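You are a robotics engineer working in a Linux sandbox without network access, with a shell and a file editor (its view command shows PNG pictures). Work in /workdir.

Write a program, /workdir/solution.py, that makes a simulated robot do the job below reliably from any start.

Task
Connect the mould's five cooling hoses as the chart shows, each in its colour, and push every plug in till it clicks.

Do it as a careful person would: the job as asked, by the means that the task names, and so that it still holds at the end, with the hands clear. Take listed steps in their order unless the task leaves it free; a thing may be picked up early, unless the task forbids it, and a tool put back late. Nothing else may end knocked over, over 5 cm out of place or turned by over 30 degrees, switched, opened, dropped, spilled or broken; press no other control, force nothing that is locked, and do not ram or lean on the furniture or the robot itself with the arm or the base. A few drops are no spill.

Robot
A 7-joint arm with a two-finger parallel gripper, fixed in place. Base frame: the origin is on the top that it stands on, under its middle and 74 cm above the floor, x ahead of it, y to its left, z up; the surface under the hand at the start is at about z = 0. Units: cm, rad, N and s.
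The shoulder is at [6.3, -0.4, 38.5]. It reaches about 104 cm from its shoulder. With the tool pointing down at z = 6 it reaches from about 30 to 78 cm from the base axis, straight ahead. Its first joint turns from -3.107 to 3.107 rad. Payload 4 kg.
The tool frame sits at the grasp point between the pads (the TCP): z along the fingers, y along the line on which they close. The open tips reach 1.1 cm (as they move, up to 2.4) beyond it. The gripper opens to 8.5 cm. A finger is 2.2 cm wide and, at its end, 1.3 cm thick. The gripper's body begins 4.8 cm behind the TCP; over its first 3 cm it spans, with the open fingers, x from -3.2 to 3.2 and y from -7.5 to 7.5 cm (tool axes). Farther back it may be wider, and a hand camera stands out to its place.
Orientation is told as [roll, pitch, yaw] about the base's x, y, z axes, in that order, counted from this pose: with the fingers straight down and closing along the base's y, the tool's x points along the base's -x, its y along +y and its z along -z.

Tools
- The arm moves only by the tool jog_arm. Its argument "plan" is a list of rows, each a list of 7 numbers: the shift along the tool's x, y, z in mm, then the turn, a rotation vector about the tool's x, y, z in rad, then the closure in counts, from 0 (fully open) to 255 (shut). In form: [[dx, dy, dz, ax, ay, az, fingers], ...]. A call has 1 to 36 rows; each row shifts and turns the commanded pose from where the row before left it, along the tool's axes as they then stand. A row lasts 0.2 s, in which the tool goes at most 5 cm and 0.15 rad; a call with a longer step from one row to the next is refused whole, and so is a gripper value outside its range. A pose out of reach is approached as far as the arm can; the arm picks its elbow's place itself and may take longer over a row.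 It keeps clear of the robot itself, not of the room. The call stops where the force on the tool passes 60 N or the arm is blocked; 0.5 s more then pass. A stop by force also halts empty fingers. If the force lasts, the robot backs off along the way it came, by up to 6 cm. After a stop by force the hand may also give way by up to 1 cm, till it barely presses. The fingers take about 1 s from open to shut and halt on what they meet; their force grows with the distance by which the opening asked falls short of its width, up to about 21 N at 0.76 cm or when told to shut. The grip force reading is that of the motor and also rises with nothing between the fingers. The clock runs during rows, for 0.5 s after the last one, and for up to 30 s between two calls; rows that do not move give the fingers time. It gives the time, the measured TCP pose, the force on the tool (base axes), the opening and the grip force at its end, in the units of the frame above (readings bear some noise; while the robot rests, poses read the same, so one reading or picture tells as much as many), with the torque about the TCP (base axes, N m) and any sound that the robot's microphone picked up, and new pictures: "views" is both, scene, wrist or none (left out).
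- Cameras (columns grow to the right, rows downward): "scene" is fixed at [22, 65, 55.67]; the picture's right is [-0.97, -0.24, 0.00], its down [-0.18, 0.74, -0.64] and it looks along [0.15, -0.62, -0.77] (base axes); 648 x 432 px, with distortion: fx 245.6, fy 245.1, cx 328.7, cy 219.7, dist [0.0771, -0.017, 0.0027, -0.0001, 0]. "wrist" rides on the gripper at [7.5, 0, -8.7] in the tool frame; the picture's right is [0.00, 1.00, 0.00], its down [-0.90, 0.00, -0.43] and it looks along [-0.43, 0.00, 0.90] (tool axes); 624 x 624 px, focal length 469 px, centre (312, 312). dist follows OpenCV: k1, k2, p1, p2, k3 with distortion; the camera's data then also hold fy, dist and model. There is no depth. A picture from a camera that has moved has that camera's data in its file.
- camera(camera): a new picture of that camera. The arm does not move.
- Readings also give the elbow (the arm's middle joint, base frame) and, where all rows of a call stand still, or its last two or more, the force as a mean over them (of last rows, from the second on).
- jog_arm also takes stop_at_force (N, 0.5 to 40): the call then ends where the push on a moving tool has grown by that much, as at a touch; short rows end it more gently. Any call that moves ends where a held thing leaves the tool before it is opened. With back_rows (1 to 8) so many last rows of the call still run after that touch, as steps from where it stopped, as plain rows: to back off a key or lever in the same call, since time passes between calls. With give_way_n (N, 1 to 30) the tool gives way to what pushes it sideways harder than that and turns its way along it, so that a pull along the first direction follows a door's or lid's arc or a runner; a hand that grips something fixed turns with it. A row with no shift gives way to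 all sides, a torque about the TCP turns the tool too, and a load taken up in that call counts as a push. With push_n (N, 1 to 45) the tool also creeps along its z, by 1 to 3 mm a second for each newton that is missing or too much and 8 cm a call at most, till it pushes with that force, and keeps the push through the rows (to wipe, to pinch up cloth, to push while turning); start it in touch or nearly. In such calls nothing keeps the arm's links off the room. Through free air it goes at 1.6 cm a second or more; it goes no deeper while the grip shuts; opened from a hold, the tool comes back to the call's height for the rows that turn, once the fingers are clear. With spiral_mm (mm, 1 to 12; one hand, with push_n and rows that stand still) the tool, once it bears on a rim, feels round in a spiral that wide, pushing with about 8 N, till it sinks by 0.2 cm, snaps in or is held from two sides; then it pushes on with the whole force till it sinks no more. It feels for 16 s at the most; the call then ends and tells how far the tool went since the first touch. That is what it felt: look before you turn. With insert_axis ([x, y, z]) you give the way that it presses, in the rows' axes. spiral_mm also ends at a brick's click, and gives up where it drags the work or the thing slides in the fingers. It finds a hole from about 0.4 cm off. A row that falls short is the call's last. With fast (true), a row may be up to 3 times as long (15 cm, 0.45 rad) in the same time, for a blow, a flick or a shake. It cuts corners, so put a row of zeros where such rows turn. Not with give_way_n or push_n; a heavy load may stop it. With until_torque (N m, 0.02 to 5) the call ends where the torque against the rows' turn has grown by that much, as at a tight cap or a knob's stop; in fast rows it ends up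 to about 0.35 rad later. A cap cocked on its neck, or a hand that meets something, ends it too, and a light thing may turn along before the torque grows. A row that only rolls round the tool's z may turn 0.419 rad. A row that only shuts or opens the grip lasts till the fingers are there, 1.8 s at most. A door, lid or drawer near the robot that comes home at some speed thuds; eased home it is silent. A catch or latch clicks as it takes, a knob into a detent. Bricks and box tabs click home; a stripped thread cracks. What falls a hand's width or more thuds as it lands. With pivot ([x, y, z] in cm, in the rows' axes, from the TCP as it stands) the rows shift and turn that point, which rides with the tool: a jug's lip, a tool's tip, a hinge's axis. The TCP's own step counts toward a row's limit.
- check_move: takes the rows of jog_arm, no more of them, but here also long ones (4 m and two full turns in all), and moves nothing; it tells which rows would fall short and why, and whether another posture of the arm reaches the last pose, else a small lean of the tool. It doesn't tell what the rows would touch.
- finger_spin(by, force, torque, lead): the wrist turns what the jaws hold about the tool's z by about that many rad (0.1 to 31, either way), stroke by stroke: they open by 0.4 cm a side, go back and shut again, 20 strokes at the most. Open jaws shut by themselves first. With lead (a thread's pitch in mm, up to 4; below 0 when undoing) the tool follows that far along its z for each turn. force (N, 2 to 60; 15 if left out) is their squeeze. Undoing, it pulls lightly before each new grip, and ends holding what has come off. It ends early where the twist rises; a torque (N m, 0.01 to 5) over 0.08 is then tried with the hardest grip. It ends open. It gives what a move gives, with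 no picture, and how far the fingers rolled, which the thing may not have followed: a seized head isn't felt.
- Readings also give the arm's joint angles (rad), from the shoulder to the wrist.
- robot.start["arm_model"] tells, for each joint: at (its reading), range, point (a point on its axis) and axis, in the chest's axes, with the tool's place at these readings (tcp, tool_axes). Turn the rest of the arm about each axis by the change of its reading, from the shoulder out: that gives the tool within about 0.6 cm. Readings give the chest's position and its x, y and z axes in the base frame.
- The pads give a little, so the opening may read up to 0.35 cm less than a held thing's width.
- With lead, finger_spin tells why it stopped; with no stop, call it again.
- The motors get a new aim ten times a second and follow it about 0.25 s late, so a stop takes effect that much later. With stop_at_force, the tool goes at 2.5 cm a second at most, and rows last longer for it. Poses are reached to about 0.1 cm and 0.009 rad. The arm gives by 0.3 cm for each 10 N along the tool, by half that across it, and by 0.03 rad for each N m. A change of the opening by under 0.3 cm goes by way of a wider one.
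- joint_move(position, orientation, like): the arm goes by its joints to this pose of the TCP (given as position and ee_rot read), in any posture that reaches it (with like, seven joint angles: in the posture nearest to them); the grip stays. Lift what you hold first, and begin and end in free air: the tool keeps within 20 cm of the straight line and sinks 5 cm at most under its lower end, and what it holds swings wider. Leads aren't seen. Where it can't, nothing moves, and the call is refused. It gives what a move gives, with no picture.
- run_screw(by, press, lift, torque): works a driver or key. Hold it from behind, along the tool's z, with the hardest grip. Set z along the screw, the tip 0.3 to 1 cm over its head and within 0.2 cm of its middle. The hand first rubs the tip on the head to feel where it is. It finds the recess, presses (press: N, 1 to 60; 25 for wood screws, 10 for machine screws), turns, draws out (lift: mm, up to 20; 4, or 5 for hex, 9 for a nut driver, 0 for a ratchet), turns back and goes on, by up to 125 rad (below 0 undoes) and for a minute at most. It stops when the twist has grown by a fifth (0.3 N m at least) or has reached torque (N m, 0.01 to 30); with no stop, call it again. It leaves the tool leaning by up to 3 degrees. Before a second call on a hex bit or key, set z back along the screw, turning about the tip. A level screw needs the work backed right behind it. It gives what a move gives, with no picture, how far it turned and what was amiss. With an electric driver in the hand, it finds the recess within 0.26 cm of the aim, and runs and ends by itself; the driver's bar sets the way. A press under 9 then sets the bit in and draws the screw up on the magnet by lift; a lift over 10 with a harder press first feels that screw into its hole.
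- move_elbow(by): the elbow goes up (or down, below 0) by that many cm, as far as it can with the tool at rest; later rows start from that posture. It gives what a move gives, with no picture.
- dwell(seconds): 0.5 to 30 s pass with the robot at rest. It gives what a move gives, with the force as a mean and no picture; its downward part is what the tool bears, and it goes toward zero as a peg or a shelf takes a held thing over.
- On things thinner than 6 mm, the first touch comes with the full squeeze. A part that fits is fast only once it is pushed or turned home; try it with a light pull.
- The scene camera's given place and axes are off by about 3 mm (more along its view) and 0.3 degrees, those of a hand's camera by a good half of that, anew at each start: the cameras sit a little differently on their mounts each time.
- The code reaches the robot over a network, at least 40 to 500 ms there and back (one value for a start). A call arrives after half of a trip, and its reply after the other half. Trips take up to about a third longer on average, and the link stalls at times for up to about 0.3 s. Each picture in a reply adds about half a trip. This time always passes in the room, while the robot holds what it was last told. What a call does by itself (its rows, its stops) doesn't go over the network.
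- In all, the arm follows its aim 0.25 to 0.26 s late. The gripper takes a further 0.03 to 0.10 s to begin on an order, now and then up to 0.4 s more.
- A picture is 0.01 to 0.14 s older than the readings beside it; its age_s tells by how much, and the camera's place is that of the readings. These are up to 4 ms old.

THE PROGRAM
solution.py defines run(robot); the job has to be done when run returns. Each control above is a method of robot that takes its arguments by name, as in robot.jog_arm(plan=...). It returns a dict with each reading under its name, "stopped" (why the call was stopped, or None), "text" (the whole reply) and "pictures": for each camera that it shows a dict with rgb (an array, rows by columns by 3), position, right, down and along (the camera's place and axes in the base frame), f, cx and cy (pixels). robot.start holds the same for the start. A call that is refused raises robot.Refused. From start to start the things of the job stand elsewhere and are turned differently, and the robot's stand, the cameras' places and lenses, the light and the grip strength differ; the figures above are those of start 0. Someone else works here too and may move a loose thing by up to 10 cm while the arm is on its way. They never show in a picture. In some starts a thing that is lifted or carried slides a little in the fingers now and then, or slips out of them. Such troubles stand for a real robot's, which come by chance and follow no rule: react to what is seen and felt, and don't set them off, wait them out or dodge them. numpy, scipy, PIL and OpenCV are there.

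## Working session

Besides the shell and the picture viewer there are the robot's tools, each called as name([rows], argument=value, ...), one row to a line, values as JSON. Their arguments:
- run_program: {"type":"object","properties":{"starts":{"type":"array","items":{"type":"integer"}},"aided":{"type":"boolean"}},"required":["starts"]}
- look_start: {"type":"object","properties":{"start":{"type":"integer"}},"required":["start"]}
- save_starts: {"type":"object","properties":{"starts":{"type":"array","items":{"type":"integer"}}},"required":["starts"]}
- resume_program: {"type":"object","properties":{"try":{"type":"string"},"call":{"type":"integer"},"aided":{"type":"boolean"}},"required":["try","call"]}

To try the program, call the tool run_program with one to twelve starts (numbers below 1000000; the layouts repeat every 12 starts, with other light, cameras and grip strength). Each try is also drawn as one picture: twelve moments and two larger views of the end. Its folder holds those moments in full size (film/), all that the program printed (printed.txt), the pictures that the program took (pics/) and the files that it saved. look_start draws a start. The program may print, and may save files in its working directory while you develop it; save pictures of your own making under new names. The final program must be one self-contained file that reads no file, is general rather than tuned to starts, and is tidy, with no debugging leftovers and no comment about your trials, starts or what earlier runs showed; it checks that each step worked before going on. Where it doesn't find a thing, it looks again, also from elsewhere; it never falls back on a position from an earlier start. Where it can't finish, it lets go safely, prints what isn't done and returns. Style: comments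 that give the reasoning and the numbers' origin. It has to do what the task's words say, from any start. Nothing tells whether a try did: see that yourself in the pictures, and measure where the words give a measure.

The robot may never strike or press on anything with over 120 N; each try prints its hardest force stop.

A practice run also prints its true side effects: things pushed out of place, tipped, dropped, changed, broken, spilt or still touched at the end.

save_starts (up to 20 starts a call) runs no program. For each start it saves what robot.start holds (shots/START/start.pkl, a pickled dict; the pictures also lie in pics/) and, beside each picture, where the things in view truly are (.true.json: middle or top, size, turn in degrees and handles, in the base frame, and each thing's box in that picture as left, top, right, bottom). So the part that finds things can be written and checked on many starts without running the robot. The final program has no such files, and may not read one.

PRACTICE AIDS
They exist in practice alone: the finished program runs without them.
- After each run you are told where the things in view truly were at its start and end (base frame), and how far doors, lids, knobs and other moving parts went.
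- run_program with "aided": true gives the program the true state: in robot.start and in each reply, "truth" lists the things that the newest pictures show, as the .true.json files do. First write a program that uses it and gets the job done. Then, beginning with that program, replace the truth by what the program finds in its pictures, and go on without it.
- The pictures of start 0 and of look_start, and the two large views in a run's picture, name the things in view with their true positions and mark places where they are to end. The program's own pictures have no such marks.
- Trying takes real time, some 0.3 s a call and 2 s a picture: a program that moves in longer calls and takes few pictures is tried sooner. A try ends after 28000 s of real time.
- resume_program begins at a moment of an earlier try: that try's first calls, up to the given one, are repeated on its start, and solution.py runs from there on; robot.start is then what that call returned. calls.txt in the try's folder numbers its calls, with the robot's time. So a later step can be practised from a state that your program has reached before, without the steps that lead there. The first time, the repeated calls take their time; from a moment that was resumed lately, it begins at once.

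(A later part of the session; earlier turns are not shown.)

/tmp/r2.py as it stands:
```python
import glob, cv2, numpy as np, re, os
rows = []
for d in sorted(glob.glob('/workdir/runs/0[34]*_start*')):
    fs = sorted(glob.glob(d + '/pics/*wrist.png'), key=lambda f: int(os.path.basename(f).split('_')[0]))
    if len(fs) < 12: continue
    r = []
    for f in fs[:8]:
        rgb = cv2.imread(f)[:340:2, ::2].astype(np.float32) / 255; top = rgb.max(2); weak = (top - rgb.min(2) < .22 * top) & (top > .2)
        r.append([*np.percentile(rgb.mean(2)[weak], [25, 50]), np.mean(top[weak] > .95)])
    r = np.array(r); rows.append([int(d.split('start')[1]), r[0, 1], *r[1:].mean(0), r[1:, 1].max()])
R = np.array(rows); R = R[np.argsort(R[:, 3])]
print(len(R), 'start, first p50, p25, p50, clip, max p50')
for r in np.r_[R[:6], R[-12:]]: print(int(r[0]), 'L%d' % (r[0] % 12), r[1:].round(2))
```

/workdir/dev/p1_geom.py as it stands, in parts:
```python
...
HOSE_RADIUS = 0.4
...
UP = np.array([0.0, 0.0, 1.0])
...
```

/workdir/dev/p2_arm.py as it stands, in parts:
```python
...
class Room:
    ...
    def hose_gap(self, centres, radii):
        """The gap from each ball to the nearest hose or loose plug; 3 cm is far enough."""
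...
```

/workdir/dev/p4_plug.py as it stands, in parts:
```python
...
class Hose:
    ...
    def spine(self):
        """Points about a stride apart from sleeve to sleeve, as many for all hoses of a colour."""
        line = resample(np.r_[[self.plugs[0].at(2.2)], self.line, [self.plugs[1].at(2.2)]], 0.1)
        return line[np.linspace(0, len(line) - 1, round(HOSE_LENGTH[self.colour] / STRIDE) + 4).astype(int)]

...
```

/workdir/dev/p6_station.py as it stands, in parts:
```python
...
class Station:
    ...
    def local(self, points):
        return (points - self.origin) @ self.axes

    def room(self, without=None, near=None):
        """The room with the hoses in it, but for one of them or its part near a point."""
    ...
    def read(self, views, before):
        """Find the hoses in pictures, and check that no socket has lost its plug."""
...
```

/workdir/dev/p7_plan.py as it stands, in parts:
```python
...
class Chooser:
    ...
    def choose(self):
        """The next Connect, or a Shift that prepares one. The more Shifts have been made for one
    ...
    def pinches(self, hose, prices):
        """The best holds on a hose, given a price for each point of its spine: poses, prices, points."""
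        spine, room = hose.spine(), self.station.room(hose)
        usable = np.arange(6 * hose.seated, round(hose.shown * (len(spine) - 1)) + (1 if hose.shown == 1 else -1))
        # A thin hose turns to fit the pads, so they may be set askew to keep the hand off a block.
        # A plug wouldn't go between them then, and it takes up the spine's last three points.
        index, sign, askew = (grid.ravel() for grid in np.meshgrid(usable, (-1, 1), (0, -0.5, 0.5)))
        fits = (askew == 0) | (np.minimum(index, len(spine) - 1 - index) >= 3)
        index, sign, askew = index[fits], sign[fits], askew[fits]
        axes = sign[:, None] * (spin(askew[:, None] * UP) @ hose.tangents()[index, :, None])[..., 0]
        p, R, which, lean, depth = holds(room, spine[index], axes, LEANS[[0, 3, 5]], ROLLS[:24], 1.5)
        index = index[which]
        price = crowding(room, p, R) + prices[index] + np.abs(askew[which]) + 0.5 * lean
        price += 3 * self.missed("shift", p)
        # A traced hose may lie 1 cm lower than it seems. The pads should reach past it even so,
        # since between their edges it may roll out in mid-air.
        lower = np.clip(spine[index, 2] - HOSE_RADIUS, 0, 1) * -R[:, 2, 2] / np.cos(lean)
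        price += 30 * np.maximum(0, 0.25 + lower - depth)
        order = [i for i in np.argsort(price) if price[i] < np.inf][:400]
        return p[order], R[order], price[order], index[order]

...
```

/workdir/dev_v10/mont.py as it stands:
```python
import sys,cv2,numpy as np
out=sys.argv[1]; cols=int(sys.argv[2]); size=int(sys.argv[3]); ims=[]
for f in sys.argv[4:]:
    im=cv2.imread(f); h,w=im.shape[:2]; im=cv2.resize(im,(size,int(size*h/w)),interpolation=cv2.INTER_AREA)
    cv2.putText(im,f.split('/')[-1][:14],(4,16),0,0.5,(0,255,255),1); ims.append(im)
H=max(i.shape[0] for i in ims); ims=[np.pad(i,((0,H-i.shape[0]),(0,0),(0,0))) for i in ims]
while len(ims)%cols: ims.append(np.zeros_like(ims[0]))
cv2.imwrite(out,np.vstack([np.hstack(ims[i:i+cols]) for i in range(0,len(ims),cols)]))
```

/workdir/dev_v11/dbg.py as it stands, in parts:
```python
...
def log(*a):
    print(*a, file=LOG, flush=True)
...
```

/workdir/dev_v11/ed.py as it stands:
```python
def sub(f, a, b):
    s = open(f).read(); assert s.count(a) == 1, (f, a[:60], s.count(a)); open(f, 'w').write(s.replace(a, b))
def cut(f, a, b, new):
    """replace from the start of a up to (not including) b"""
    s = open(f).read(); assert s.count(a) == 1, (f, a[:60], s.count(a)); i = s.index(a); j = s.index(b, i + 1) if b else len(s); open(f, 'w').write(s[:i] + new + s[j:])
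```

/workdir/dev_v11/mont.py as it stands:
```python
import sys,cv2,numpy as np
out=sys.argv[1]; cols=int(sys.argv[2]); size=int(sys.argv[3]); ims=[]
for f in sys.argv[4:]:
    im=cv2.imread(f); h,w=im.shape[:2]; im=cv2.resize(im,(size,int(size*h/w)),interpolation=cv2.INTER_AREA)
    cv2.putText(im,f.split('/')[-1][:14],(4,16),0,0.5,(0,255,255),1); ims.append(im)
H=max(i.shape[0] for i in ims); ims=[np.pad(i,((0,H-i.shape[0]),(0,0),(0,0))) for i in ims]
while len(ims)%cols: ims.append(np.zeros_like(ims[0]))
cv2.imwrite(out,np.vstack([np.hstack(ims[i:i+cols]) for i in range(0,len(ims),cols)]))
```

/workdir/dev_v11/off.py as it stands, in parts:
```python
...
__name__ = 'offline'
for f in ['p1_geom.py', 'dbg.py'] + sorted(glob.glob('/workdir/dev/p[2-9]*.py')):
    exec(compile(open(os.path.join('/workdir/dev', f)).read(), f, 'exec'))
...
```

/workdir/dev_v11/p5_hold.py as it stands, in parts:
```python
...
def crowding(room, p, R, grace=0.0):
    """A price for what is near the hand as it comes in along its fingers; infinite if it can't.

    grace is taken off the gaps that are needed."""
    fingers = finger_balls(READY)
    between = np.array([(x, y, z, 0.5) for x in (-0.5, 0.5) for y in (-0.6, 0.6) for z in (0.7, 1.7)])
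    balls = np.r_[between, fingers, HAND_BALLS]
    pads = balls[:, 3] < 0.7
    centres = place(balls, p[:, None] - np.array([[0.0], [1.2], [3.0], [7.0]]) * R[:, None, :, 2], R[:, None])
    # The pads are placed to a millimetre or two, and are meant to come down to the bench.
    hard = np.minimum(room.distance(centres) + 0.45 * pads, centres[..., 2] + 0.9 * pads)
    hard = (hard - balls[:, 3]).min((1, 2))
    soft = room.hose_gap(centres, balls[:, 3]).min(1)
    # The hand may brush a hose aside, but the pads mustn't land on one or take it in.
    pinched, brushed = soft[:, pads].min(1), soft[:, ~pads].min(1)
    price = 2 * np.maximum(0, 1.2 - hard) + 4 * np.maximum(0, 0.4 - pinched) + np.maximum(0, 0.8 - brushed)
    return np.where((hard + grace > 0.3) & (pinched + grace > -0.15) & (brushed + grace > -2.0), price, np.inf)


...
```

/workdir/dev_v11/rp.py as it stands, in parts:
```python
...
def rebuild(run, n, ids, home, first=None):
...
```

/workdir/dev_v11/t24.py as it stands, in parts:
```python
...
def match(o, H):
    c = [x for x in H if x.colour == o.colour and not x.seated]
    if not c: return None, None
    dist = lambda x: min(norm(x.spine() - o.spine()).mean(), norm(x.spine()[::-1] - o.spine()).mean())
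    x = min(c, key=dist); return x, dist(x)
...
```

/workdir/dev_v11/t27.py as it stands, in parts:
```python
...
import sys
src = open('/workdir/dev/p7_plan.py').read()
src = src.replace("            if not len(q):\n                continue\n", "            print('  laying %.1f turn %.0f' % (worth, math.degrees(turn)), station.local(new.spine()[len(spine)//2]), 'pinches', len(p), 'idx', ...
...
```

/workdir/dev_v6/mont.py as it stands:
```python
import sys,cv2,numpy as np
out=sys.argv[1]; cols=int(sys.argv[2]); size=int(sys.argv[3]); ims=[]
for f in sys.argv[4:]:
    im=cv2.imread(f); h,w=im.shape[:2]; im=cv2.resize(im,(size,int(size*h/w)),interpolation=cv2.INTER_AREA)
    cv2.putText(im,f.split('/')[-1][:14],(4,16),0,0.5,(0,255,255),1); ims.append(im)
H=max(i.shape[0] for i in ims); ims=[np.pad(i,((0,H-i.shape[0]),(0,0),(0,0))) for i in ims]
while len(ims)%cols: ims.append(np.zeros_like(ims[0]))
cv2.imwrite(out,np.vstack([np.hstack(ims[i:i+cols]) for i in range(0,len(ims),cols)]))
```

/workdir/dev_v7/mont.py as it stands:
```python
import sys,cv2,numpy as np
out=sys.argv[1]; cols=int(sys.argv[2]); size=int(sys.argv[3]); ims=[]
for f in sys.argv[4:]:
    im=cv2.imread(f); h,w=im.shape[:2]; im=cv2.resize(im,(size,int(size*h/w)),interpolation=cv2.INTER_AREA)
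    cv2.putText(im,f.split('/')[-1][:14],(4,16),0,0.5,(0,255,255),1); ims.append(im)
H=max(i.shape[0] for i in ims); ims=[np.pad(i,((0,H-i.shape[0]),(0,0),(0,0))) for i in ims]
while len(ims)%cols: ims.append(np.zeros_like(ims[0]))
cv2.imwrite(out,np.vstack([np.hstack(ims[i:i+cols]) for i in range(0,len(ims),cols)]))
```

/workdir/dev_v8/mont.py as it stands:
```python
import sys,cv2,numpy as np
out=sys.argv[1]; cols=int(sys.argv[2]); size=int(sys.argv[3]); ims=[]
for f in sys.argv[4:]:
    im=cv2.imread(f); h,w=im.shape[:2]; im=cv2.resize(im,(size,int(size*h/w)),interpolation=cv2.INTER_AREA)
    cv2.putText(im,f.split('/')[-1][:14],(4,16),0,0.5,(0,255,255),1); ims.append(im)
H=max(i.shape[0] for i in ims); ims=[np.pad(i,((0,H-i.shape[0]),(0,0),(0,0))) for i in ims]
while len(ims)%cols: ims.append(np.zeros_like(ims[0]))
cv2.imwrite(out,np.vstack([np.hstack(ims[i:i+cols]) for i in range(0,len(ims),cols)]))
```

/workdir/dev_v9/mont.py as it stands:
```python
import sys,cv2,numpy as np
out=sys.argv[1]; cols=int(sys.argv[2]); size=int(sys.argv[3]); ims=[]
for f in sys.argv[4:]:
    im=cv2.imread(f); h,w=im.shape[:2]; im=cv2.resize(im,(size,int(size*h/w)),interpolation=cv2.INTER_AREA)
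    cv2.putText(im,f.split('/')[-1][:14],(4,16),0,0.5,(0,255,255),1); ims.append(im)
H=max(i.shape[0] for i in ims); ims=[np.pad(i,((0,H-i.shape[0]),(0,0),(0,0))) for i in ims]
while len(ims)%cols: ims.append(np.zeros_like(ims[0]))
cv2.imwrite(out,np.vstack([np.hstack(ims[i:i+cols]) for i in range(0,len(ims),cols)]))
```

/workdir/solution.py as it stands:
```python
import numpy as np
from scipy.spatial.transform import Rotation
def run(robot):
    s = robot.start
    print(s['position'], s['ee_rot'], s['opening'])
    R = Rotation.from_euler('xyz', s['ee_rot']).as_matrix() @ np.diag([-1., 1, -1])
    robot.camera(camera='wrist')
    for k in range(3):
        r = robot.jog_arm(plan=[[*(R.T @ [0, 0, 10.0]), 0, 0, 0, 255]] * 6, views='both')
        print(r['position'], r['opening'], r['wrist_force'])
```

```bash
cd /workdir; cp final_v5.py solution.py; ls runs/054_start183/pics | tail -16; python3 dev/mont.py v/a.png 3 520 $(ls runs/054_start183/pics/*wrist.png | tail -4 | head -3) $(ls runs/054_start183/pics/*scene.png | tail -3)
```

```text
378_wrist.json
378_wrist.png
379_scene.json
379_scene.png
379_wrist.json
379_wrist.png
380_scene.json
380_scene.png
380_wrist.json
380_wrist.png
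381_scene.json
381_scene.png
381_wrist.json
381_wrist.png
```

View /workdir/v/a.png

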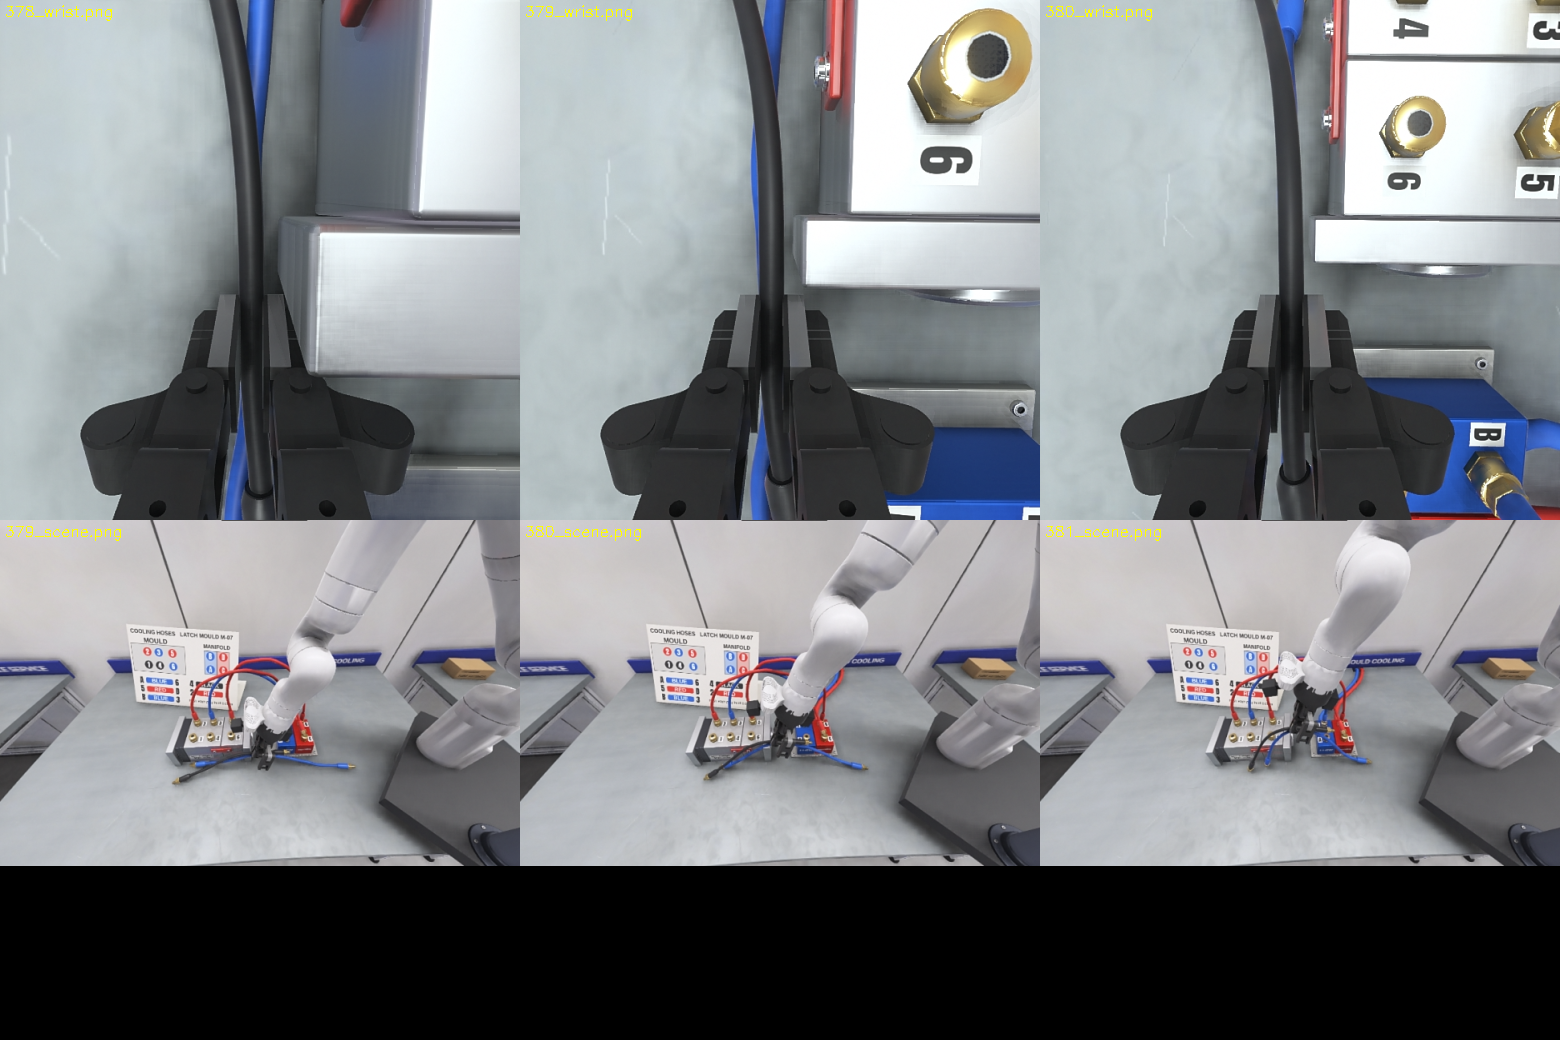

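```bash
cd /workdir; cp -r dev dev_v12; python3 - <<'EOF' > /tmp/list.txt
import glob,re
out=[]
for f in sorted(glob.glob('runs/0*_start*/log.txt')):
    run,n=map(int,re.match(r'runs/(\d+)_start(\d+)',f).groups())
    if run not in (49,51) or n%12==9: continue
    k=None;under=False
    for l in open(f):
        if l.startswith('survey'): k=int(l.split()[1]);under=False
        under|='under' in l
        if l.startswith('SHIFT') or (l.startswith('CONNECT') and under): out.append(f'{run},{n},{k}')
print('\n'.join(out))
EOF
wc -l /tmp/list.txt; export OMP_NUM_THREADS=1; split -n r/2 /tmp/list.txt /tmp/ls_; sed "s#/workdir/dev#/workdir/dev_v12#g" -i dev_v12/fake.py dev_v12/off.py; sed "s#/workdir/dev/#/workdir/dev_v12/#" /tmp/n.py | sed "s/print('L%d' % (n % 12), k,/print(a, 'L%d' % (n % 12),/" > /tmp/n_old.py; sed "s/print('L%d' % (n % 12), k,/print(a, 'L%d' % (n % 12),/" /tmp/n.py > /tmp/n_new.py
cat > /tmp/e.py <<'EOF'
from ed import *
sub('p5_hold.py', "between = np.array([(x, y, z, 0.5) for x in (-0.5, 0.5) for y in (-0.6, 0.6) for z in (0.7, 1.7)])",
 "between = np.array([(x, y, z, 0.5) for x in (-0.5, 0.5) for y in (-0.6, 0, 0.6) for z in (0.7, 1.8)])")
sub('p7_plan.py', """        # A thin hose turns to fit the pads, so""", """        # Heights are traced to 1 cm only, so another hose that runs just under it might be taken along.
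        beneath = spine[:, None] - np.array([[0.0], [0.5], [1.0]]) * UP
        prices = prices + 20 * (room.hose_gap(beneath, HOSE_RADIUS).min(1) < 0.2)
        # A thin hose turns to fit the pads, so""")
EOF
(cd dev; PYTHONPATH=. python3 /tmp/e.py)
(python3 /tmp/n_old.py $(cat /tmp/list.txt) > /tmp/old.txt 2>&1 &  python3 /tmp/n_new.py $(cat /tmp/list.txt) > /tmp/new.txt 2>&1; wait); wc -l /tmp/old.txt /tmp/new.txt
```

```text
141 /tmp/list.txt
  141 /tmp/old.txt
  141 /tmp/new.txt
  282 total
```

```bash
cd /workdir; python3 - <<'EOF'
import re
a=open('/tmp/old.txt').read().split('\n');b=open('/tmp/new.txt').read().split('\n')
for x,y in zip(a,b):
    x,y=[re.sub(r' \d+s$','',s) for s in (x,y)]
    if x!=y:
        fx,fy=[re.sub(r'(price|risk) -?[\d.]+','',s) for s in (x,y)]
        if fx!=fy: print(x,'\n      NEW',y.split('=>')[1])
print(sum('STUCK' in x for x in a),sum('STUCK' in x for x in b))
EOF
```

```text
49,146,4 L2 5D b14/r17@-3 => CONNECT b14 1 3 price -0.9 risk -0.7 
      NEW  CONNECT b14 0 B price -0.9 risk -0.5
51,168,1 L0  b24/r23@-23 b24/b18@-33 => CONNECT b24 0 B price -0.3 risk -0.7 
      NEW  CONNECT b24 1 3 price -0.0 risk -0.7
51,170,6 L2 5D b14/r16@-3 => CONNECT b14 0 3 price -1.0 risk -0.7 
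      NEW  CONNECT b14 1 B price -0.9 risk -0.5
0 0
```

```bash
cd /workdir; cat > /tmp/r.py <<'EOF'
import sys; sys.argv=['x']
exec(open('/workdir/dev/rp.py').read())
job, views = rebuild(52,183,[308,312,315,319],'B3D5C2')
st=job.station
black=[h for h in st.hoses if h.colour=='black'][0]
R=Rotation.from_euler('xyz',[-0.002, 0.321, -2.344]).as_matrix()@FINGERS_DOWN
print('real pinch', st.local(np.array([41.31,31.98,2.75])), crowding(st.room(black), np.array([[41.31,31.98,2.75]]), R[None]))
move=job.chooser.choose(); print(type(move).__name__, move.hose.colour, st.local(move.hold.p))
EOF
OMP_NUM_THREADS=1 python3 /tmp/r.py | tail -5; sed 's#/workdir/dev/#/workdir/dev_v12/#' -i dev_v12/rp.py; sed 's#/workdir/dev/#/workdir/dev_v12/#' /tmp/r.py > /tmp/r2.py; OMP_NUM_THREADS=1 python3 /tmp/r2.py | tail -5
```

```text
real pinch [-13.18   7.45   2.75] [inf]
  prove blue 0 A least 10.7 risk 3.2 total 10.8
  shift blue price 0.5 3.5 up 1.5 = 3.0 turn 4 rise 32 [-38.1    9.32   2.72] -> [-32.05  17.     3.01] haul 1 [32.4  0.  40.4] tilt 0.70
  shift black price 0.3 38.4 up 0.0 = 11.8 turn 25 rise 5 [-13.59   8.26   2.99] -> [-12.23  17.55   3.32] haul 5 [15.5  0.  23.5] tilt 0.00
Shift blue [-38.1    9.32   2.72]
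real pinch [-13.18   7.45   2.75] [inf]
  prove blue 0 A least 10.7 risk 3.2 total 10.8
  shift blue price 0.5 3.5 up 1.5 = 3.0 turn 4 rise 32 [-38.1    9.32   2.72] -> [-32.05  17.     3.01] haul 1 [32.4  0.  40.4] tilt 0.70
  shift black price 0.3 17.9 up 0.0 = 5.7 turn 25 rise 5 [-13.59   8.26   2.99] -> [-12.23  17.55   3.32] haul 5 [15.5  0.  23.5] tilt 0.00
Shift blue [-38.1    9.32   2.72]
```

```bash
cd /workdir; python3 dev/strip.py /workdir/solution.py; cp solution.py final_v6.py; python3 -c "import solution"
```

```text
2179 lines
```

run_program(starts=[192,193,194,195,196,197,198,199,200,201,202,203])

```text
start 192: the program ran to its end; ended at 1271 s after 611 calls; force stops 0; side effects: none; picture: runs/055_start192/film.png
truly, at the start (base frame, cm): blue hose middle [38.4, 35.4, 0.8]; hose plug middle [61.6, 36.7, 0.8], turned 137.0 degrees; hose plug middle [16.4, 28.3, 1.5], turned -86.0 degrees; red hose middle [34.2, 33.9, 0.5]; hose plug middle [61.7, 32.8, 0.8], turned 160.0 degrees; hose plug middle [6.9, 36.7, 0.8], turned 174.0 degrees; blue hose middle [31.4, 28.6, 0.5]; hose plug middle [54.9, 28.8, 0.8], turned 7.0 degrees; hose plug middle [7.9, 28.9, 0.8], turned -7.0 degrees; black hose middle [36.4, 19.0, 0.5]; hose plug middle [51.9, 18.6, 0.8], turned 5.0 degrees; hose plug middle [20.9, 20.1, 0.8], turned -5.0 degrees; red hose middle [40.8, 21.1, 0.5]; hose plug middle [68.2, 17.8, 0.8], turned 143.0 degrees; hose plug middle [13.5, 24.3, 0.8], turned 180.0 degrees; hose chart middle [62.0, -6.5, 13.3], turned 178.0 degrees
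truly, at the end (base frame, cm): blue hose middle [38.1, 8.0, 21.7]; hose plug middle [50.5, 8.2, 11.6], turned -120.0 degrees; hose plug middle [27.8, 8.2, 9.1], turned 13.0 degrees; red hose middle [32.5, 8.6, 24.0]; hose plug middle [44.5, 8.2, 11.6], turned -105.0 degrees; hose plug middle [22.2, 8.2, 9.1], turned 30.0 degrees; blue hose middle [35.5, 12.4, 22.3]; hose plug middle [44.5, 13.8, 11.6], turned -105.0 degrees; hose plug middle [27.8, 13.8, 9.1], turned 103.0 degrees; black hose middle [36.4, 19.0, 0.5]; hose plug middle [51.9, 18.6, 0.8], turned 1.0 degrees; hose plug middle [20.9, 20.1, 0.8], turned -5.0 degrees; red hose middle [38.7, 11.8, 22.2]; hose plug middle [55.5, 8.2, 11.6], turned 30.0 degrees; hose plug middle [22.2, 13.8, 9.1], turned 90.0 degrees
Looking again: the next hose isn't to be seen.
Looking again: the next hose isn't to be seen.
Giving up: the next hose isn't to be seen.
Not done: the black hose from 4 to 1.

start 193: the program ran to its end; ended at 1506 s after 634 calls; force stops 0; side effects: none; picture: runs/055_start193/film.png
truly, at the start (base frame, cm): blue hose middle [23.8, 63.5, 0.5]; hose plug middle [42.3, 77.9, 0.8], turned -151.0 degrees; hose plug middle [5.2, 49.3, 0.8], turned -151.0 degrees; red hose middle [15.7, 47.2, 1.0]; hose plug middle [25.4, 72.5, 1.0], turned -101.0 degrees; hose plug middle [0.8, 24.4, 0.8], turned 46.0 degrees; blue hose middle [19.8, 58.2, 0.8]; hose plug middle [32.3, 78.0, 0.8], turned 38.0 degrees; hose plug middle [6.1, 39.2, 0.8], turned 47.0 degrees; black hose middle [26.1, 48.1, 0.5]; hose plug middle [36.0, 60.0, 0.8], turned 113.0 degrees; hose plug middle [15.9, 36.4, 0.8], turned 47.0 degrees; red hose middle [21.1, 48.5, 0.7]; hose plug middle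 [41.6, 66.7, 0.8], turned 47.0 degrees; hose plug middle [-0.9, 32.0, 0.8], turned 39.0 degrees; hose chart middle [63.1, 45.4, 13.3], turned -122.0 degrees
truly, at the end (base frame, cm): blue hose middle [26.4, 38.3, 22.4]; hose plug middle [32.3, 44.8, 11.6], turned 9.0 degrees; hose plug middle [20.5, 33.0, 9.1], turned 150.0 degrees; red hose middle [30.0, 38.4, 22.4]; hose plug middle [44.0, 48.6, 11.6], turned 173.0 degrees; hose plug middle [16.5, 29.0, 9.1], turned -150.0 degrees; blue hose middle [31.9, 36.9, 21.8]; hose plug middle [40.5, 45.0, 11.6], turned -106.0 degrees; hose plug middle [24.5, 29.0, 9.1], turned -30.0 degrees; black hose middle [38.5, 50.8, 20.1]; hose plug middle [36.5, 49.0, 11.6], turned -44.0 degrees; hose plug middle [40.1, 52.5, 11.6], turned 179.0 degrees; red hose middle [28.9, 32.1, 24.0]; hose plug middle [36.2, 40.8, 11.6], turned 69.0 degrees; hose plug middle [20.5, 25.1, 9.1], turned 150.0 degrees

start 194: the program ran to its end; ended at 1108 s after 543 calls; force stops 0; side effects: none; picture: runs/055_start194/film.png
truly, at the start (base frame, cm): blue hose middle [52.5, 45.8, 0.5]; hose plug middle [76.0, 46.8, 0.8], turned 178.0 degrees; hose plug middle [29.0, 45.2, 0.8], turned -167.0 degrees; red hose middle [56.5, 37.5, 0.5]; hose plug middle [83.6, 32.7, 0.8], turned 67.0 degrees; hose plug middle [29.3, 40.2, 0.8], turned 21.0 degrees; blue hose middle [45.4, 34.9, 0.7]; hose plug middle [68.5, 38.9, 0.8], turned -175.0 degrees; hose plug middle [22.3, 31.1, 0.8], turned -14.0 degrees; black hose middle [47.2, 29.4, 0.5]; hose plug middle [62.7, 29.3, 0.8], turned 0.0 degrees; hose plug middle [31.7, 29.4, 0.8], turned 1.0 degrees; red hose middle [55.9, 32.5, 0.7]; hose plug middle [83.3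, 30.8, 0.8], turned 80.0 degrees; hose plug middle [28.7, 36.1, 0.8], turned 169.0 degrees
truly, at the end (base frame, cm): blue hose middle [45.8, 23.6, 22.4]; hose plug middle [54.5, 23.8, 11.6], turned -21.0 degrees; hose plug middle [37.8, 23.8, 9.1], turned 106.0 degrees; red hose middle [48.4, 20.8, 22.3]; hose plug middle [65.5, 18.2, 11.6], turned -80.0 degrees; hose plug middle [32.2, 23.9, 9.1], turned 45.0 degrees; blue hose middle [48.8, 18.3, 21.8]; hose plug middle [60.5, 18.2, 11.6], turned 31.0 degrees; hose plug middle [37.8, 18.2, 9.1], turned 105.0 degrees; black hose middle [63.3, 24.0, 20.1]; hose plug middle [60.5, 23.9, 11.6], turned -77.0 degrees; hose plug middle [65.5, 23.8, 11.6], turned 137.0 degrees; red hose middle [44.0, 19.5, 23.8]; hose plug middle [32.2, 18.2, 9.1], turned -96.0 degrees; hose plug middle [54.5, 18.2, 11.6], turned 121.0 degrees

start 195: the program ran to its end; ended at 1775 s after 754 calls; force stops 0; side effects: none; picture: runs/055_start195/film.png
truly, at the start (base frame, cm): blue hose middle [28.1, 44.4, 0.5]; hose plug middle [44.6, 61.1, 0.8], turned -139.0 degrees; hose plug middle [11.3, 27.9, 0.8], turned -124.0 degrees; red hose middle [39.0, 48.6, 0.5]; hose plug middle [59.1, 67.5, 0.8], turned -151.0 degrees; hose plug middle [18.6, 30.2, 0.8], turned -135.0 degrees; blue hose middle [38.0, 29.4, 0.5]; hose plug middle [55.4, 45.2, 0.8], turned 58.0 degrees; hose plug middle [20.3, 13.9, 0.8], turned -87.0 degrees; black hose middle [46.3, 38.2, 1.0]; hose plug middle [54.8, 51.1, 0.8], turned 50.0 degrees; hose plug middle [36.4, 26.3, 0.9], turned -132.0 degrees; red hose middle [45.4, 43.7, 0.5]; hose plug middle [63.8, 64.1, 0.8], turned 123.0 degrees; hose plug middle [26.4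, 23.8, 0.8], turned 61.0 degrees; hose chart middle [85.3, 26.1, 13.3], turned -145.0 degrees
truly, at the end (base frame, cm): blue hose middle [49.8, 25.7, 21.8]; hose plug middle [58.2, 34.4, 11.6], turned -61.0 degrees; hose plug middle [42.1, 18.4, 9.1], turned 48.0 degrees; red hose middle [45.3, 23.1, 24.0]; hose plug middle [38.2, 14.4, 9.1], turned 76.0 degrees; hose plug middle [54.0, 30.2, 11.6], turned -179.0 degrees; blue hose middle [44.1, 27.2, 22.4]; hose plug middle [50.0, 34.2, 11.6], turned -94.0 degrees; hose plug middle [38.2, 22.3, 9.1], turned 151.0 degrees; black hose middle [56.0, 40.5, 20.1]; hose plug middle [54.2, 38.4, 11.6], turned 57.0 degrees; hose plug middle [57.8, 41.9, 11.6], turned 122.0 degrees; red hose middle [48.0, 27.2, 22.2]; hose plug middle [61.7, 38.0, 11.6], turned -45.0 degrees; hose plug middle [34.2, 18.4, 9.1], turned 80.0 degrees
Looking again: something is in the fingers' way.
Looking again: the plug isn't locked in socket 6.
Looking again: the hose is caught.
Looking again: the hose is caught.

start 196: the program ran to its end; ended at 1211 s after 529 calls; force stops 0; side effects: none; picture: runs/055_start196/film.png
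truly, at the start (base frame, cm): blue hose middle [19.0, 61.3, 0.5]; hose plug middle [35.5, 78.1, 0.8], turned -139.0 degrees; hose plug middle [2.3, 44.8, 0.8], turned -124.0 degrees; red hose middle [16.8, 53.9, 0.5]; hose plug middle [36.1, 73.5, 0.8], turned -146.0 degrees; hose plug middle [-2.8, 34.6, 0.8], turned -133.0 degrees; blue hose middle [29.4, 55.4, 0.8]; hose plug middle [48.2, 69.3, 0.8], turned 42.0 degrees; hose plug middle [9.8, 42.5, 0.8], turned 39.0 degrees; black hose middle [30.0, 52.9, 0.5]; hose plug middle [38.7, 65.7, 0.8], turned 61.0 degrees; hose plug middle [20.1, 40.9, 0.8], turned 46.0 degrees; red hose middle [26.9, 54.0, 0.5]; hose plug middle [45.1, 74.6, 0.8], turned 55.0 degrees; hose plug middle [8.5, 33.7, 0.8], turned 34.0 degrees; hose chart middle [62.1, 40.9, 13.3], turned -149.0 degrees
truly, at the end (base frame, cm): blue hose middle [29.6, 42.1, 22.3]; hose plug middle [35.9, 48.3, 11.6], turned 46.0 degrees; hose plug middle [24.1, 36.5, 9.1], turned 136.0 degrees; red hose middle [32.1, 36.1, 24.1]; hose plug middle [39.8, 44.4, 11.6], turned 14.0 degrees; hose plug middle [24.1, 28.6, 9.1], turned 165.0 degrees; blue hose middle [36.1, 39.8, 21.8]; hose plug middle [44.0, 48.5, 11.6], turned 118.0 degrees; hose plug middle [28.1, 32.5, 9.1], turned 135.0 degrees; black hose middle [42.0, 53.8, 20.1]; hose plug middle [43.7, 56.1, 11.6], turned 0.0 degrees; hose plug middle [40.1, 52.6, 11.6], turned 97.0 degrees; red hose middle [33.3, 42.2, 22.2]; hose plug middle [47.6, 52.1, 11.6], turned -31.0 degrees; hose plug middle [20.1, 32.6, 9.1], turned 1.0 degrees

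start 197: the program ran to its end; ended at 1419 s after 518 calls; force stops 0; side effects: none; picture: runs/055_start197/film.png
truly, at the start (base frame, cm): blue hose middle [26.7, 48.5, 0.5]; hose plug middle [43.1, 65.3, 0.8], turned -139.0 degrees; hose plug middle [10.0, 32.0, 0.8], turned -124.0 degrees; red hose middle [35.0, 39.4, 1.0]; hose plug middle [49.5, 62.7, 0.8], turned 52.0 degrees; hose plug middle [18.7, 17.4, 0.8], turned 48.0 degrees; blue hose middle [40.5, 42.3, 0.7]; hose plug middle [59.3, 56.1, 0.8], turned 87.0 degrees; hose plug middle [19.3, 32.6, 0.8], turned 18.0 degrees; black hose middle [41.0, 39.2, 1.0]; hose plug middle [51.2, 51.0, 0.8], turned 142.0 degrees; hose plug middle [30.8, 27.6, 0.8], turned -44.0 degrees; red hose middle [37.4, 41.2, 0.5]; hose plug middle [56.3, 61.0, 0.8], turned 87.0 degrees; hose plug middle [16.1, 23.9, 0.8], turned 28.0 degrees; hose chart middle [77.6, 39.8, 13.3], turned -117.0 degrees
truly, at the end (base frame, cm): blue hose middle [43.4, 25.2, 21.7]; hose plug middle [51.1, 34.4, 11.6], turned -60.0 degrees; hose plug middle [35.1, 18.4, 9.1], turned 108.0 degrees; red hose middle [38.9, 21.8, 24.0]; hose plug middle [46.9, 30.2, 11.6], turned 75.0 degrees; hose plug middle [31.1, 14.4, 9.1], turned 135.0 degrees; blue hose middle [36.3, 28.1, 22.3]; hose plug middle [31.1, 22.4, 9.1], turned 107.0 degrees; hose plug middle [42.9, 34.1, 11.6], turned 137.0 degrees; black hose middle [48.5, 40.4, 20.1]; hose plug middle [47.1, 38.4, 11.6], turned 179.0 degrees; hose plug middle [50.7, 41.9, 11.6], turned 0.0 degrees; red hose middle [40.5, 27.8, 22.3]; hose plug middle [54.7, 38.0, 11.6], turned -61.0 degrees; hose plug middle [27.1, 18.4, 9.1], turned 75.0 degrees

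start 198: the program ran to its end; ended at 1226 s after 538 calls; force stops 0; side effects: none; picture: runs/055_start198/film.png
truly, at the start (base frame, cm): blue hose middle [13.8, 48.6, 0.5]; hose plug middle [29.7, 65.9, 0.8], turned -137.0 degrees; hose plug middle [-2.4, 31.5, 0.8], turned -121.0 degrees; red hose middle [12.8, 43.4, 0.5]; hose plug middle [31.9, 63.2, 0.8], turned -150.0 degrees; hose plug middle [-6.7, 24.0, 0.8], turned -132.0 degrees; blue hose middle [17.0, 42.4, 0.5]; hose plug middle [33.5, 59.2, 0.8], turned 62.0 degrees; hose plug middle [0.2, 25.9, 0.8], turned -117.0 degrees; black hose middle [22.4, 41.2, 1.0]; hose plug middle [34.7, 50.4, 0.8], turned 37.0 degrees; hose plug middle [8.4, 34.7, 1.4], turned 137.0 degrees; red hose middle [24.8, 44.4, 0.5]; hose plug middle [42.5, 65.5, 0.8], turned -163.0 degrees; hose plug middle [7.0, 23.4, 0.8], turned -116.0 degrees
truly, at the end (base frame, cm): blue hose middle [32.4, 29.7, 21.7]; hose plug middle [40.5, 38.0, 11.6], turned 69.0 degrees; hose plug middle [24.5, 21.9, 9.1], turned 151.0 degrees; red hose middle [27.5, 26.1, 24.0]; hose plug middle [36.3, 33.7, 11.6], turned -75.0 degrees; hose plug middle [20.5, 18.0, 9.1], turned -45.0 degrees; blue hose middle [26.1, 31.0, 22.4]; hose plug middle [32.3, 37.7, 11.6], turned -60.0 degrees; hose plug middle [20.4, 25.9, 9.2], turned 130.0 degrees; black hose middle [38.5, 44.1, 20.1]; hose plug middle [36.5, 42.0, 11.6], turned -1.0 degrees; hose plug middle [40.1, 45.5, 11.6], turned -172.0 degrees; red hose middle [30.6, 31.2, 22.4]; hose plug middle [44.0, 41.6, 11.6], turned -45.0 degrees; hose plug middle [16.6, 21.9, 9.1], turned -135.0 degrees

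start 199: the program ran to its end; ended at 1456 s after 621 calls; force stops 0; side effects: none; picture: runs/055_start199/film.png
truly, at the start (base frame, cm): blue hose middle [23.3, 64.5, 0.5]; hose plug middle [40.4, 80.6, 0.8], turned -142.0 degrees; hose plug middle [5.9, 48.7, 0.8], turned -122.0 degrees; red hose middle [18.7, 47.5, 0.9]; hose plug middle [41.6, 61.4, 1.1], turned 170.0 degrees; hose plug middle [0.0, 27.7, 0.8], turned -42.0 degrees; blue hose middle [20.5, 51.3, 0.8]; hose plug middle [37.6, 67.2, 0.8], turned 64.0 degrees; hose plug middle [1.5, 37.7, 0.8], turned 61.0 degrees; black hose middle [26.5, 47.5, 0.5]; hose plug middle [37.0, 58.8, 0.8], turned -89.0 degrees; hose plug middle [15.7, 36.3, 0.8], turned 46.0 degrees; red hose middle [23.8, 47.9, 0.5]; hose plug middle [41.3, 69.2, 0.8], turned 93.0 degrees; hose plug middle [6.0, 26.9, 0.8], turned 11.0 degrees
truly, at the end (base frame, cm): blue hose middle [36.2, 40.0, 21.8]; hose plug middle [44.0, 48.6, 11.6], turned -1.0 degrees; hose plug middle [28.0, 32.5, 9.1], turned 165.0 degrees; red hose middle [32.2, 36.1, 24.1]; hose plug middle [39.8, 44.3, 11.6], turned 15.0 degrees; hose plug middle [24.0, 28.6, 9.1], turned -150.0 degrees; blue hose middle [28.8, 42.0, 22.3]; hose plug middle [35.8, 48.3, 11.6], turned 159.0 degrees; hose plug middle [24.0, 36.5, 9.1], turned 91.0 degrees; black hose middle [41.5, 54.6, 20.0]; hose plug middle [40.0, 52.6, 11.6], turned 115.0 degrees; hose plug middle [43.7, 56.0, 11.6], turned 59.0 degrees; red hose middle [34.1, 42.0, 22.3]; hose plug middle [47.6, 52.1, 11.6], turned 29.0 degrees; hose plug middle [20.1, 32.5, 9.1], turned 150.0 degrees

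start 200: the program ran to its end; ended at 1188 s after 540 calls; force stops 0; side effects: none; picture: runs/055_start200/film.png
truly, at the start (base frame, cm): blue hose middle [53.8, -23.6, 0.5]; hose plug middle [69.4, -40.8, 0.8], turned 123.0 degrees; hose plug middle [39.9, -4.7, 0.8], turned 125.0 degrees; red hose middle [42.0, -13.3, 0.7]; hose plug middle [64.9, -27.7, 0.8], turned 157.0 degrees; hose plug middle [23.5, 6.6, 0.8], turned -157.0 degrees; blue hose middle [36.6, -13.9, 0.5]; hose plug middle [54.4, -29.4, 0.8], turned 134.0 degrees; hose plug middle [19.1, 1.8, 0.8], turned 151.0 degrees; black hose middle [36.9, -22.8, 0.9]; hose plug middle [46.1, -35.2, 0.8], turned -59.0 degrees; hose plug middle [26.9, -10.9, 0.9], turned 133.0 degrees; red hose middle [36.7, -21.1, 0.5]; hose plug middle [57.4, -38.9, 0.8], turned 119.0 degrees; hose plug middle [14.6, -4.9, 0.8], turned 173.0 degrees
truly, at the end (base frame, cm): blue hose middle [29.2, -32.4, 21.8]; hose plug middle [38.0, -40.5, 11.6], turned -165.0 degrees; hose plug middle [21.9, -24.5, 9.1], turned 46.0 degrees; red hose middle [24.5, -28.3, 24.0]; hose plug middle [33.7, -36.3, 11.6], turned -165.0 degrees; hose plug middle [18.0, -20.5, 9.1], turned -29.0 degrees; blue hose middle [30.9, -26.2, 22.4]; hose plug middle [37.7, -32.3, 11.6], turned -151.0 degrees; hose plug middle [25.9, -20.5, 9.1], turned 32.0 degrees; black hose middle [44.1, -37.9, 20.0]; hose plug middle [42.0, -36.5, 11.6], turned 17.0 degrees; hose plug middle [45.5, -40.1, 11.6], turned -32.0 degrees; red hose middle [30.7, -30.4, 22.3]; hose plug middle [41.5, -44.0, 11.6], turned 150.0 degrees; hose plug middle [21.9, -16.5, 9.1], turned 51.0 degrees

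start 201: the program ran to its end; ended at 1518 s after 701 calls; force stops 0; side effects: none; picture: runs/055_start201/film.png
truly, at the start (base frame, cm): blue hose middle [61.3, -32.3, 0.5]; hose plug middle [79.1, -47.7, 0.8], turned 134.0 degrees; hose plug middle [43.8, -16.6, 0.8], turned 151.0 degrees; red hose middle [46.8, -21.4, 0.5]; hose plug middle [65.6, -41.4, 0.8], turned 118.0 degrees; hose plug middle [28.4, -1.0, 0.8], turned 136.0 degrees; blue hose middle [41.9, -30.3, 0.5]; hose plug middle [61.5, -43.2, 0.8], turned 142.0 degrees; hose plug middle [22.4, -17.1, 0.8], turned 159.0 degrees; black hose middle [48.2, -43.7, 0.5]; hose plug middle [39.1, -31.1, 0.8], turned -59.0 degrees; red hose middle [48.6, -30.6, 0.5]; hose plug middle [69.6, -48.4, 0.8], turned 125.0 degrees; hose plug middle [28.0, -12.4, 0.8], turned 142.0 degrees
truly, at the end (base frame, cm): blue hose middle [35.9, -36.5, 22.3]; hose plug middle [29.4, -31.1, 9.1], turned -92.0 degrees; hose plug middle [41.2, -42.9, 11.6], turned 76.0 degrees; red hose middle [28.4, -38.6, 24.0]; hose plug middle [37.3, -46.9, 11.6], turned -167.0 degrees; hose plug middle [21.5, -31.1, 9.1], turned -20.0 degrees; blue hose middle [33.1, -43.2, 21.8]; hose plug middle [41.5, -51.1, 11.6], turned -66.0 degrees; hose plug middle [25.5, -35.1, 9.1], turned 60.0 degrees; black hose middle [47.8, -44.0, 0.5]; hose plug middle [57.9, -55.9, 0.8], turned -51.0 degrees; hose plug middle [38.2, -31.8, 0.8], turned 169.0 degrees; red hose middle [34.6, -41.3, 22.3]; hose plug middle [45.1, -54.7, 11.6], turned -140.0 degrees; hose plug middle [25.5, -27.1, 9.1], turned 103.0 degrees
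Looking again: the hose is caught.
Looking again: the hose is caught.
Looking again: the hose is caught.
Looking again: a black hose is trapped.
Looking again: a black hose is trapped.
Giving up: a black hose is trapped.
Not done: the black hose from 4 to 1.

start 202: the program ran to its end; ended at 1140 s after 478 calls; force stops 0; side effects: none; picture: runs/055_start202/film.png
truly, at the start (base frame, cm): blue hose middle [61.9, 25.0, 0.5]; hose plug middle [85.4, 25.2, 0.8], turned 176.0 degrees; hose plug middle [38.4, 25.2, 0.8], turned -169.0 degrees; red hose middle [43.7, 22.2, 0.5]; hose plug middle [71.2, 21.9, 0.8], turned 166.0 degrees; hose plug middle [16.2, 23.1, 0.8], turned -179.0 degrees; blue hose middle [47.0, 18.0, 0.5]; hose plug middle [70.5, 18.2, 0.8], turned 176.0 degrees; hose plug middle [23.5, 18.2, 0.8], turned -170.0 degrees; black hose middle [59.5, 13.1, 0.5]; hose plug middle [74.9, 14.7, 0.8], turned 9.0 degrees; hose plug middle [44.0, 12.4, 0.8], turned -2.0 degrees; red hose middle [49.5, 11.2, 0.5]; hose plug middle [76.9, 12.8, 0.8], turned 166.0 degrees; hose plug middle [22.0, 11.1, 0.8], turned 176.0 degrees
truly, at the end (base frame, cm): blue hose middle [46.2, 4.4, 22.3]; hose plug middle [37.8, 3.8, 9.1], turned -55.0 degrees; hose plug middle [54.5, 3.8, 11.6], turned 120.0 degrees; red hose middle [42.5, -1.6, 24.0]; hose plug middle [54.5, -1.8, 11.6], turned -106.0 degrees; hose plug middle [32.2, -1.8, 9.1], turned 30.0 degrees; blue hose middle [48.6, -2.4, 21.8]; hose plug middle [60.5, -1.8, 11.6], turned -105.0 degrees; hose plug middle [37.8, -1.8, 9.1], turned 97.0 degrees; black hose middle [62.7, 3.5, 19.9]; hose plug middle [65.5, 3.8, 11.6], turned -54.0 degrees; hose plug middle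 [60.5, 3.9, 11.6], turned -10.0 degrees; red hose middle [48.8, 0.8, 22.3]; hose plug middle [65.5, -1.8, 11.6], turned 30.0 degrees; hose plug middle [32.2, 3.8, 9.1], turned 105.0 degrees

start 203: the program ran to its end; ended at 1156 s after 536 calls; force stops 0; side effects: none; picture: runs/055_start203/film.png
truly, at the start (base frame, cm): blue hose middle [56.6, -10.0, 0.5]; hose plug middle [33.0, -10.0, 0.8], turned -4.0 degrees; hose plug middle [80.1, -10.4, 0.8], turned 10.0 degrees; red hose middle [52.4, 3.2, 0.5]; hose plug middle [24.9, 3.4, 0.8], turned -25.0 degrees; hose plug middle [79.8, 3.8, 0.8], turned -3.0 degrees; blue hose middle [46.1, 7.3, 5.9]; hose plug middle [41.9, 25.7, 2.4], turned -147.0 degrees; hose plug middle [60.5, -7.6, 0.9], turned 57.0 degrees; black hose middle [53.4, 6.4, 0.5]; hose plug middle [37.9, 7.1, 0.8], turned 179.0 degrees; hose plug middle [68.9, 5.5, 0.8], turned 176.0 degrees; red hose middle [45.3, -1.2, 0.5]; hose plug middle [18.6, -6.8, 0.8], turned 2.0 degrees; hose plug middle [72.6, 0.2, 0.8], turned 4.0 degrees; hose chart middle [37.5, 36.7, 13.3], turned 5.0 degrees
truly, at the end (base frame, cm): blue hose middle [56.2, 17.4, 21.8]; hose plug middle [44.5, 16.8, 11.6], turned 138.0 degrees; hose plug middle [67.2, 16.7, 9.1], turned -75.0 degrees; red hose middle [56.6, 13.5, 22.2]; hose plug middle [39.5, 16.8, 11.6], turned 90.0 degrees; hose plug middle [72.8, 11.1, 9.1], turned 151.0 degrees; blue hose middle [59.3, 10.4, 22.3]; hose plug middle [50.5, 11.2, 11.6], turned -165.0 degrees; hose plug middle [67.2, 11.1, 9.1], turned 103.0 degrees; black hose middle [41.8, 12.1, 19.9]; hose plug middle [39.5, 11.2, 11.6], turned 107.0 degrees; hose plug middle [44.5, 11.2,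 11.6], turned -120.0 degrees; red hose middle [61.6, 15.7, 24.0]; hose plug middle [72.8, 16.7, 9.1], turned 151.0 degrees; hose plug middle [50.5, 16.8, 11.6], turned -53.0 degrees
Looking again: the hose is caught.
```

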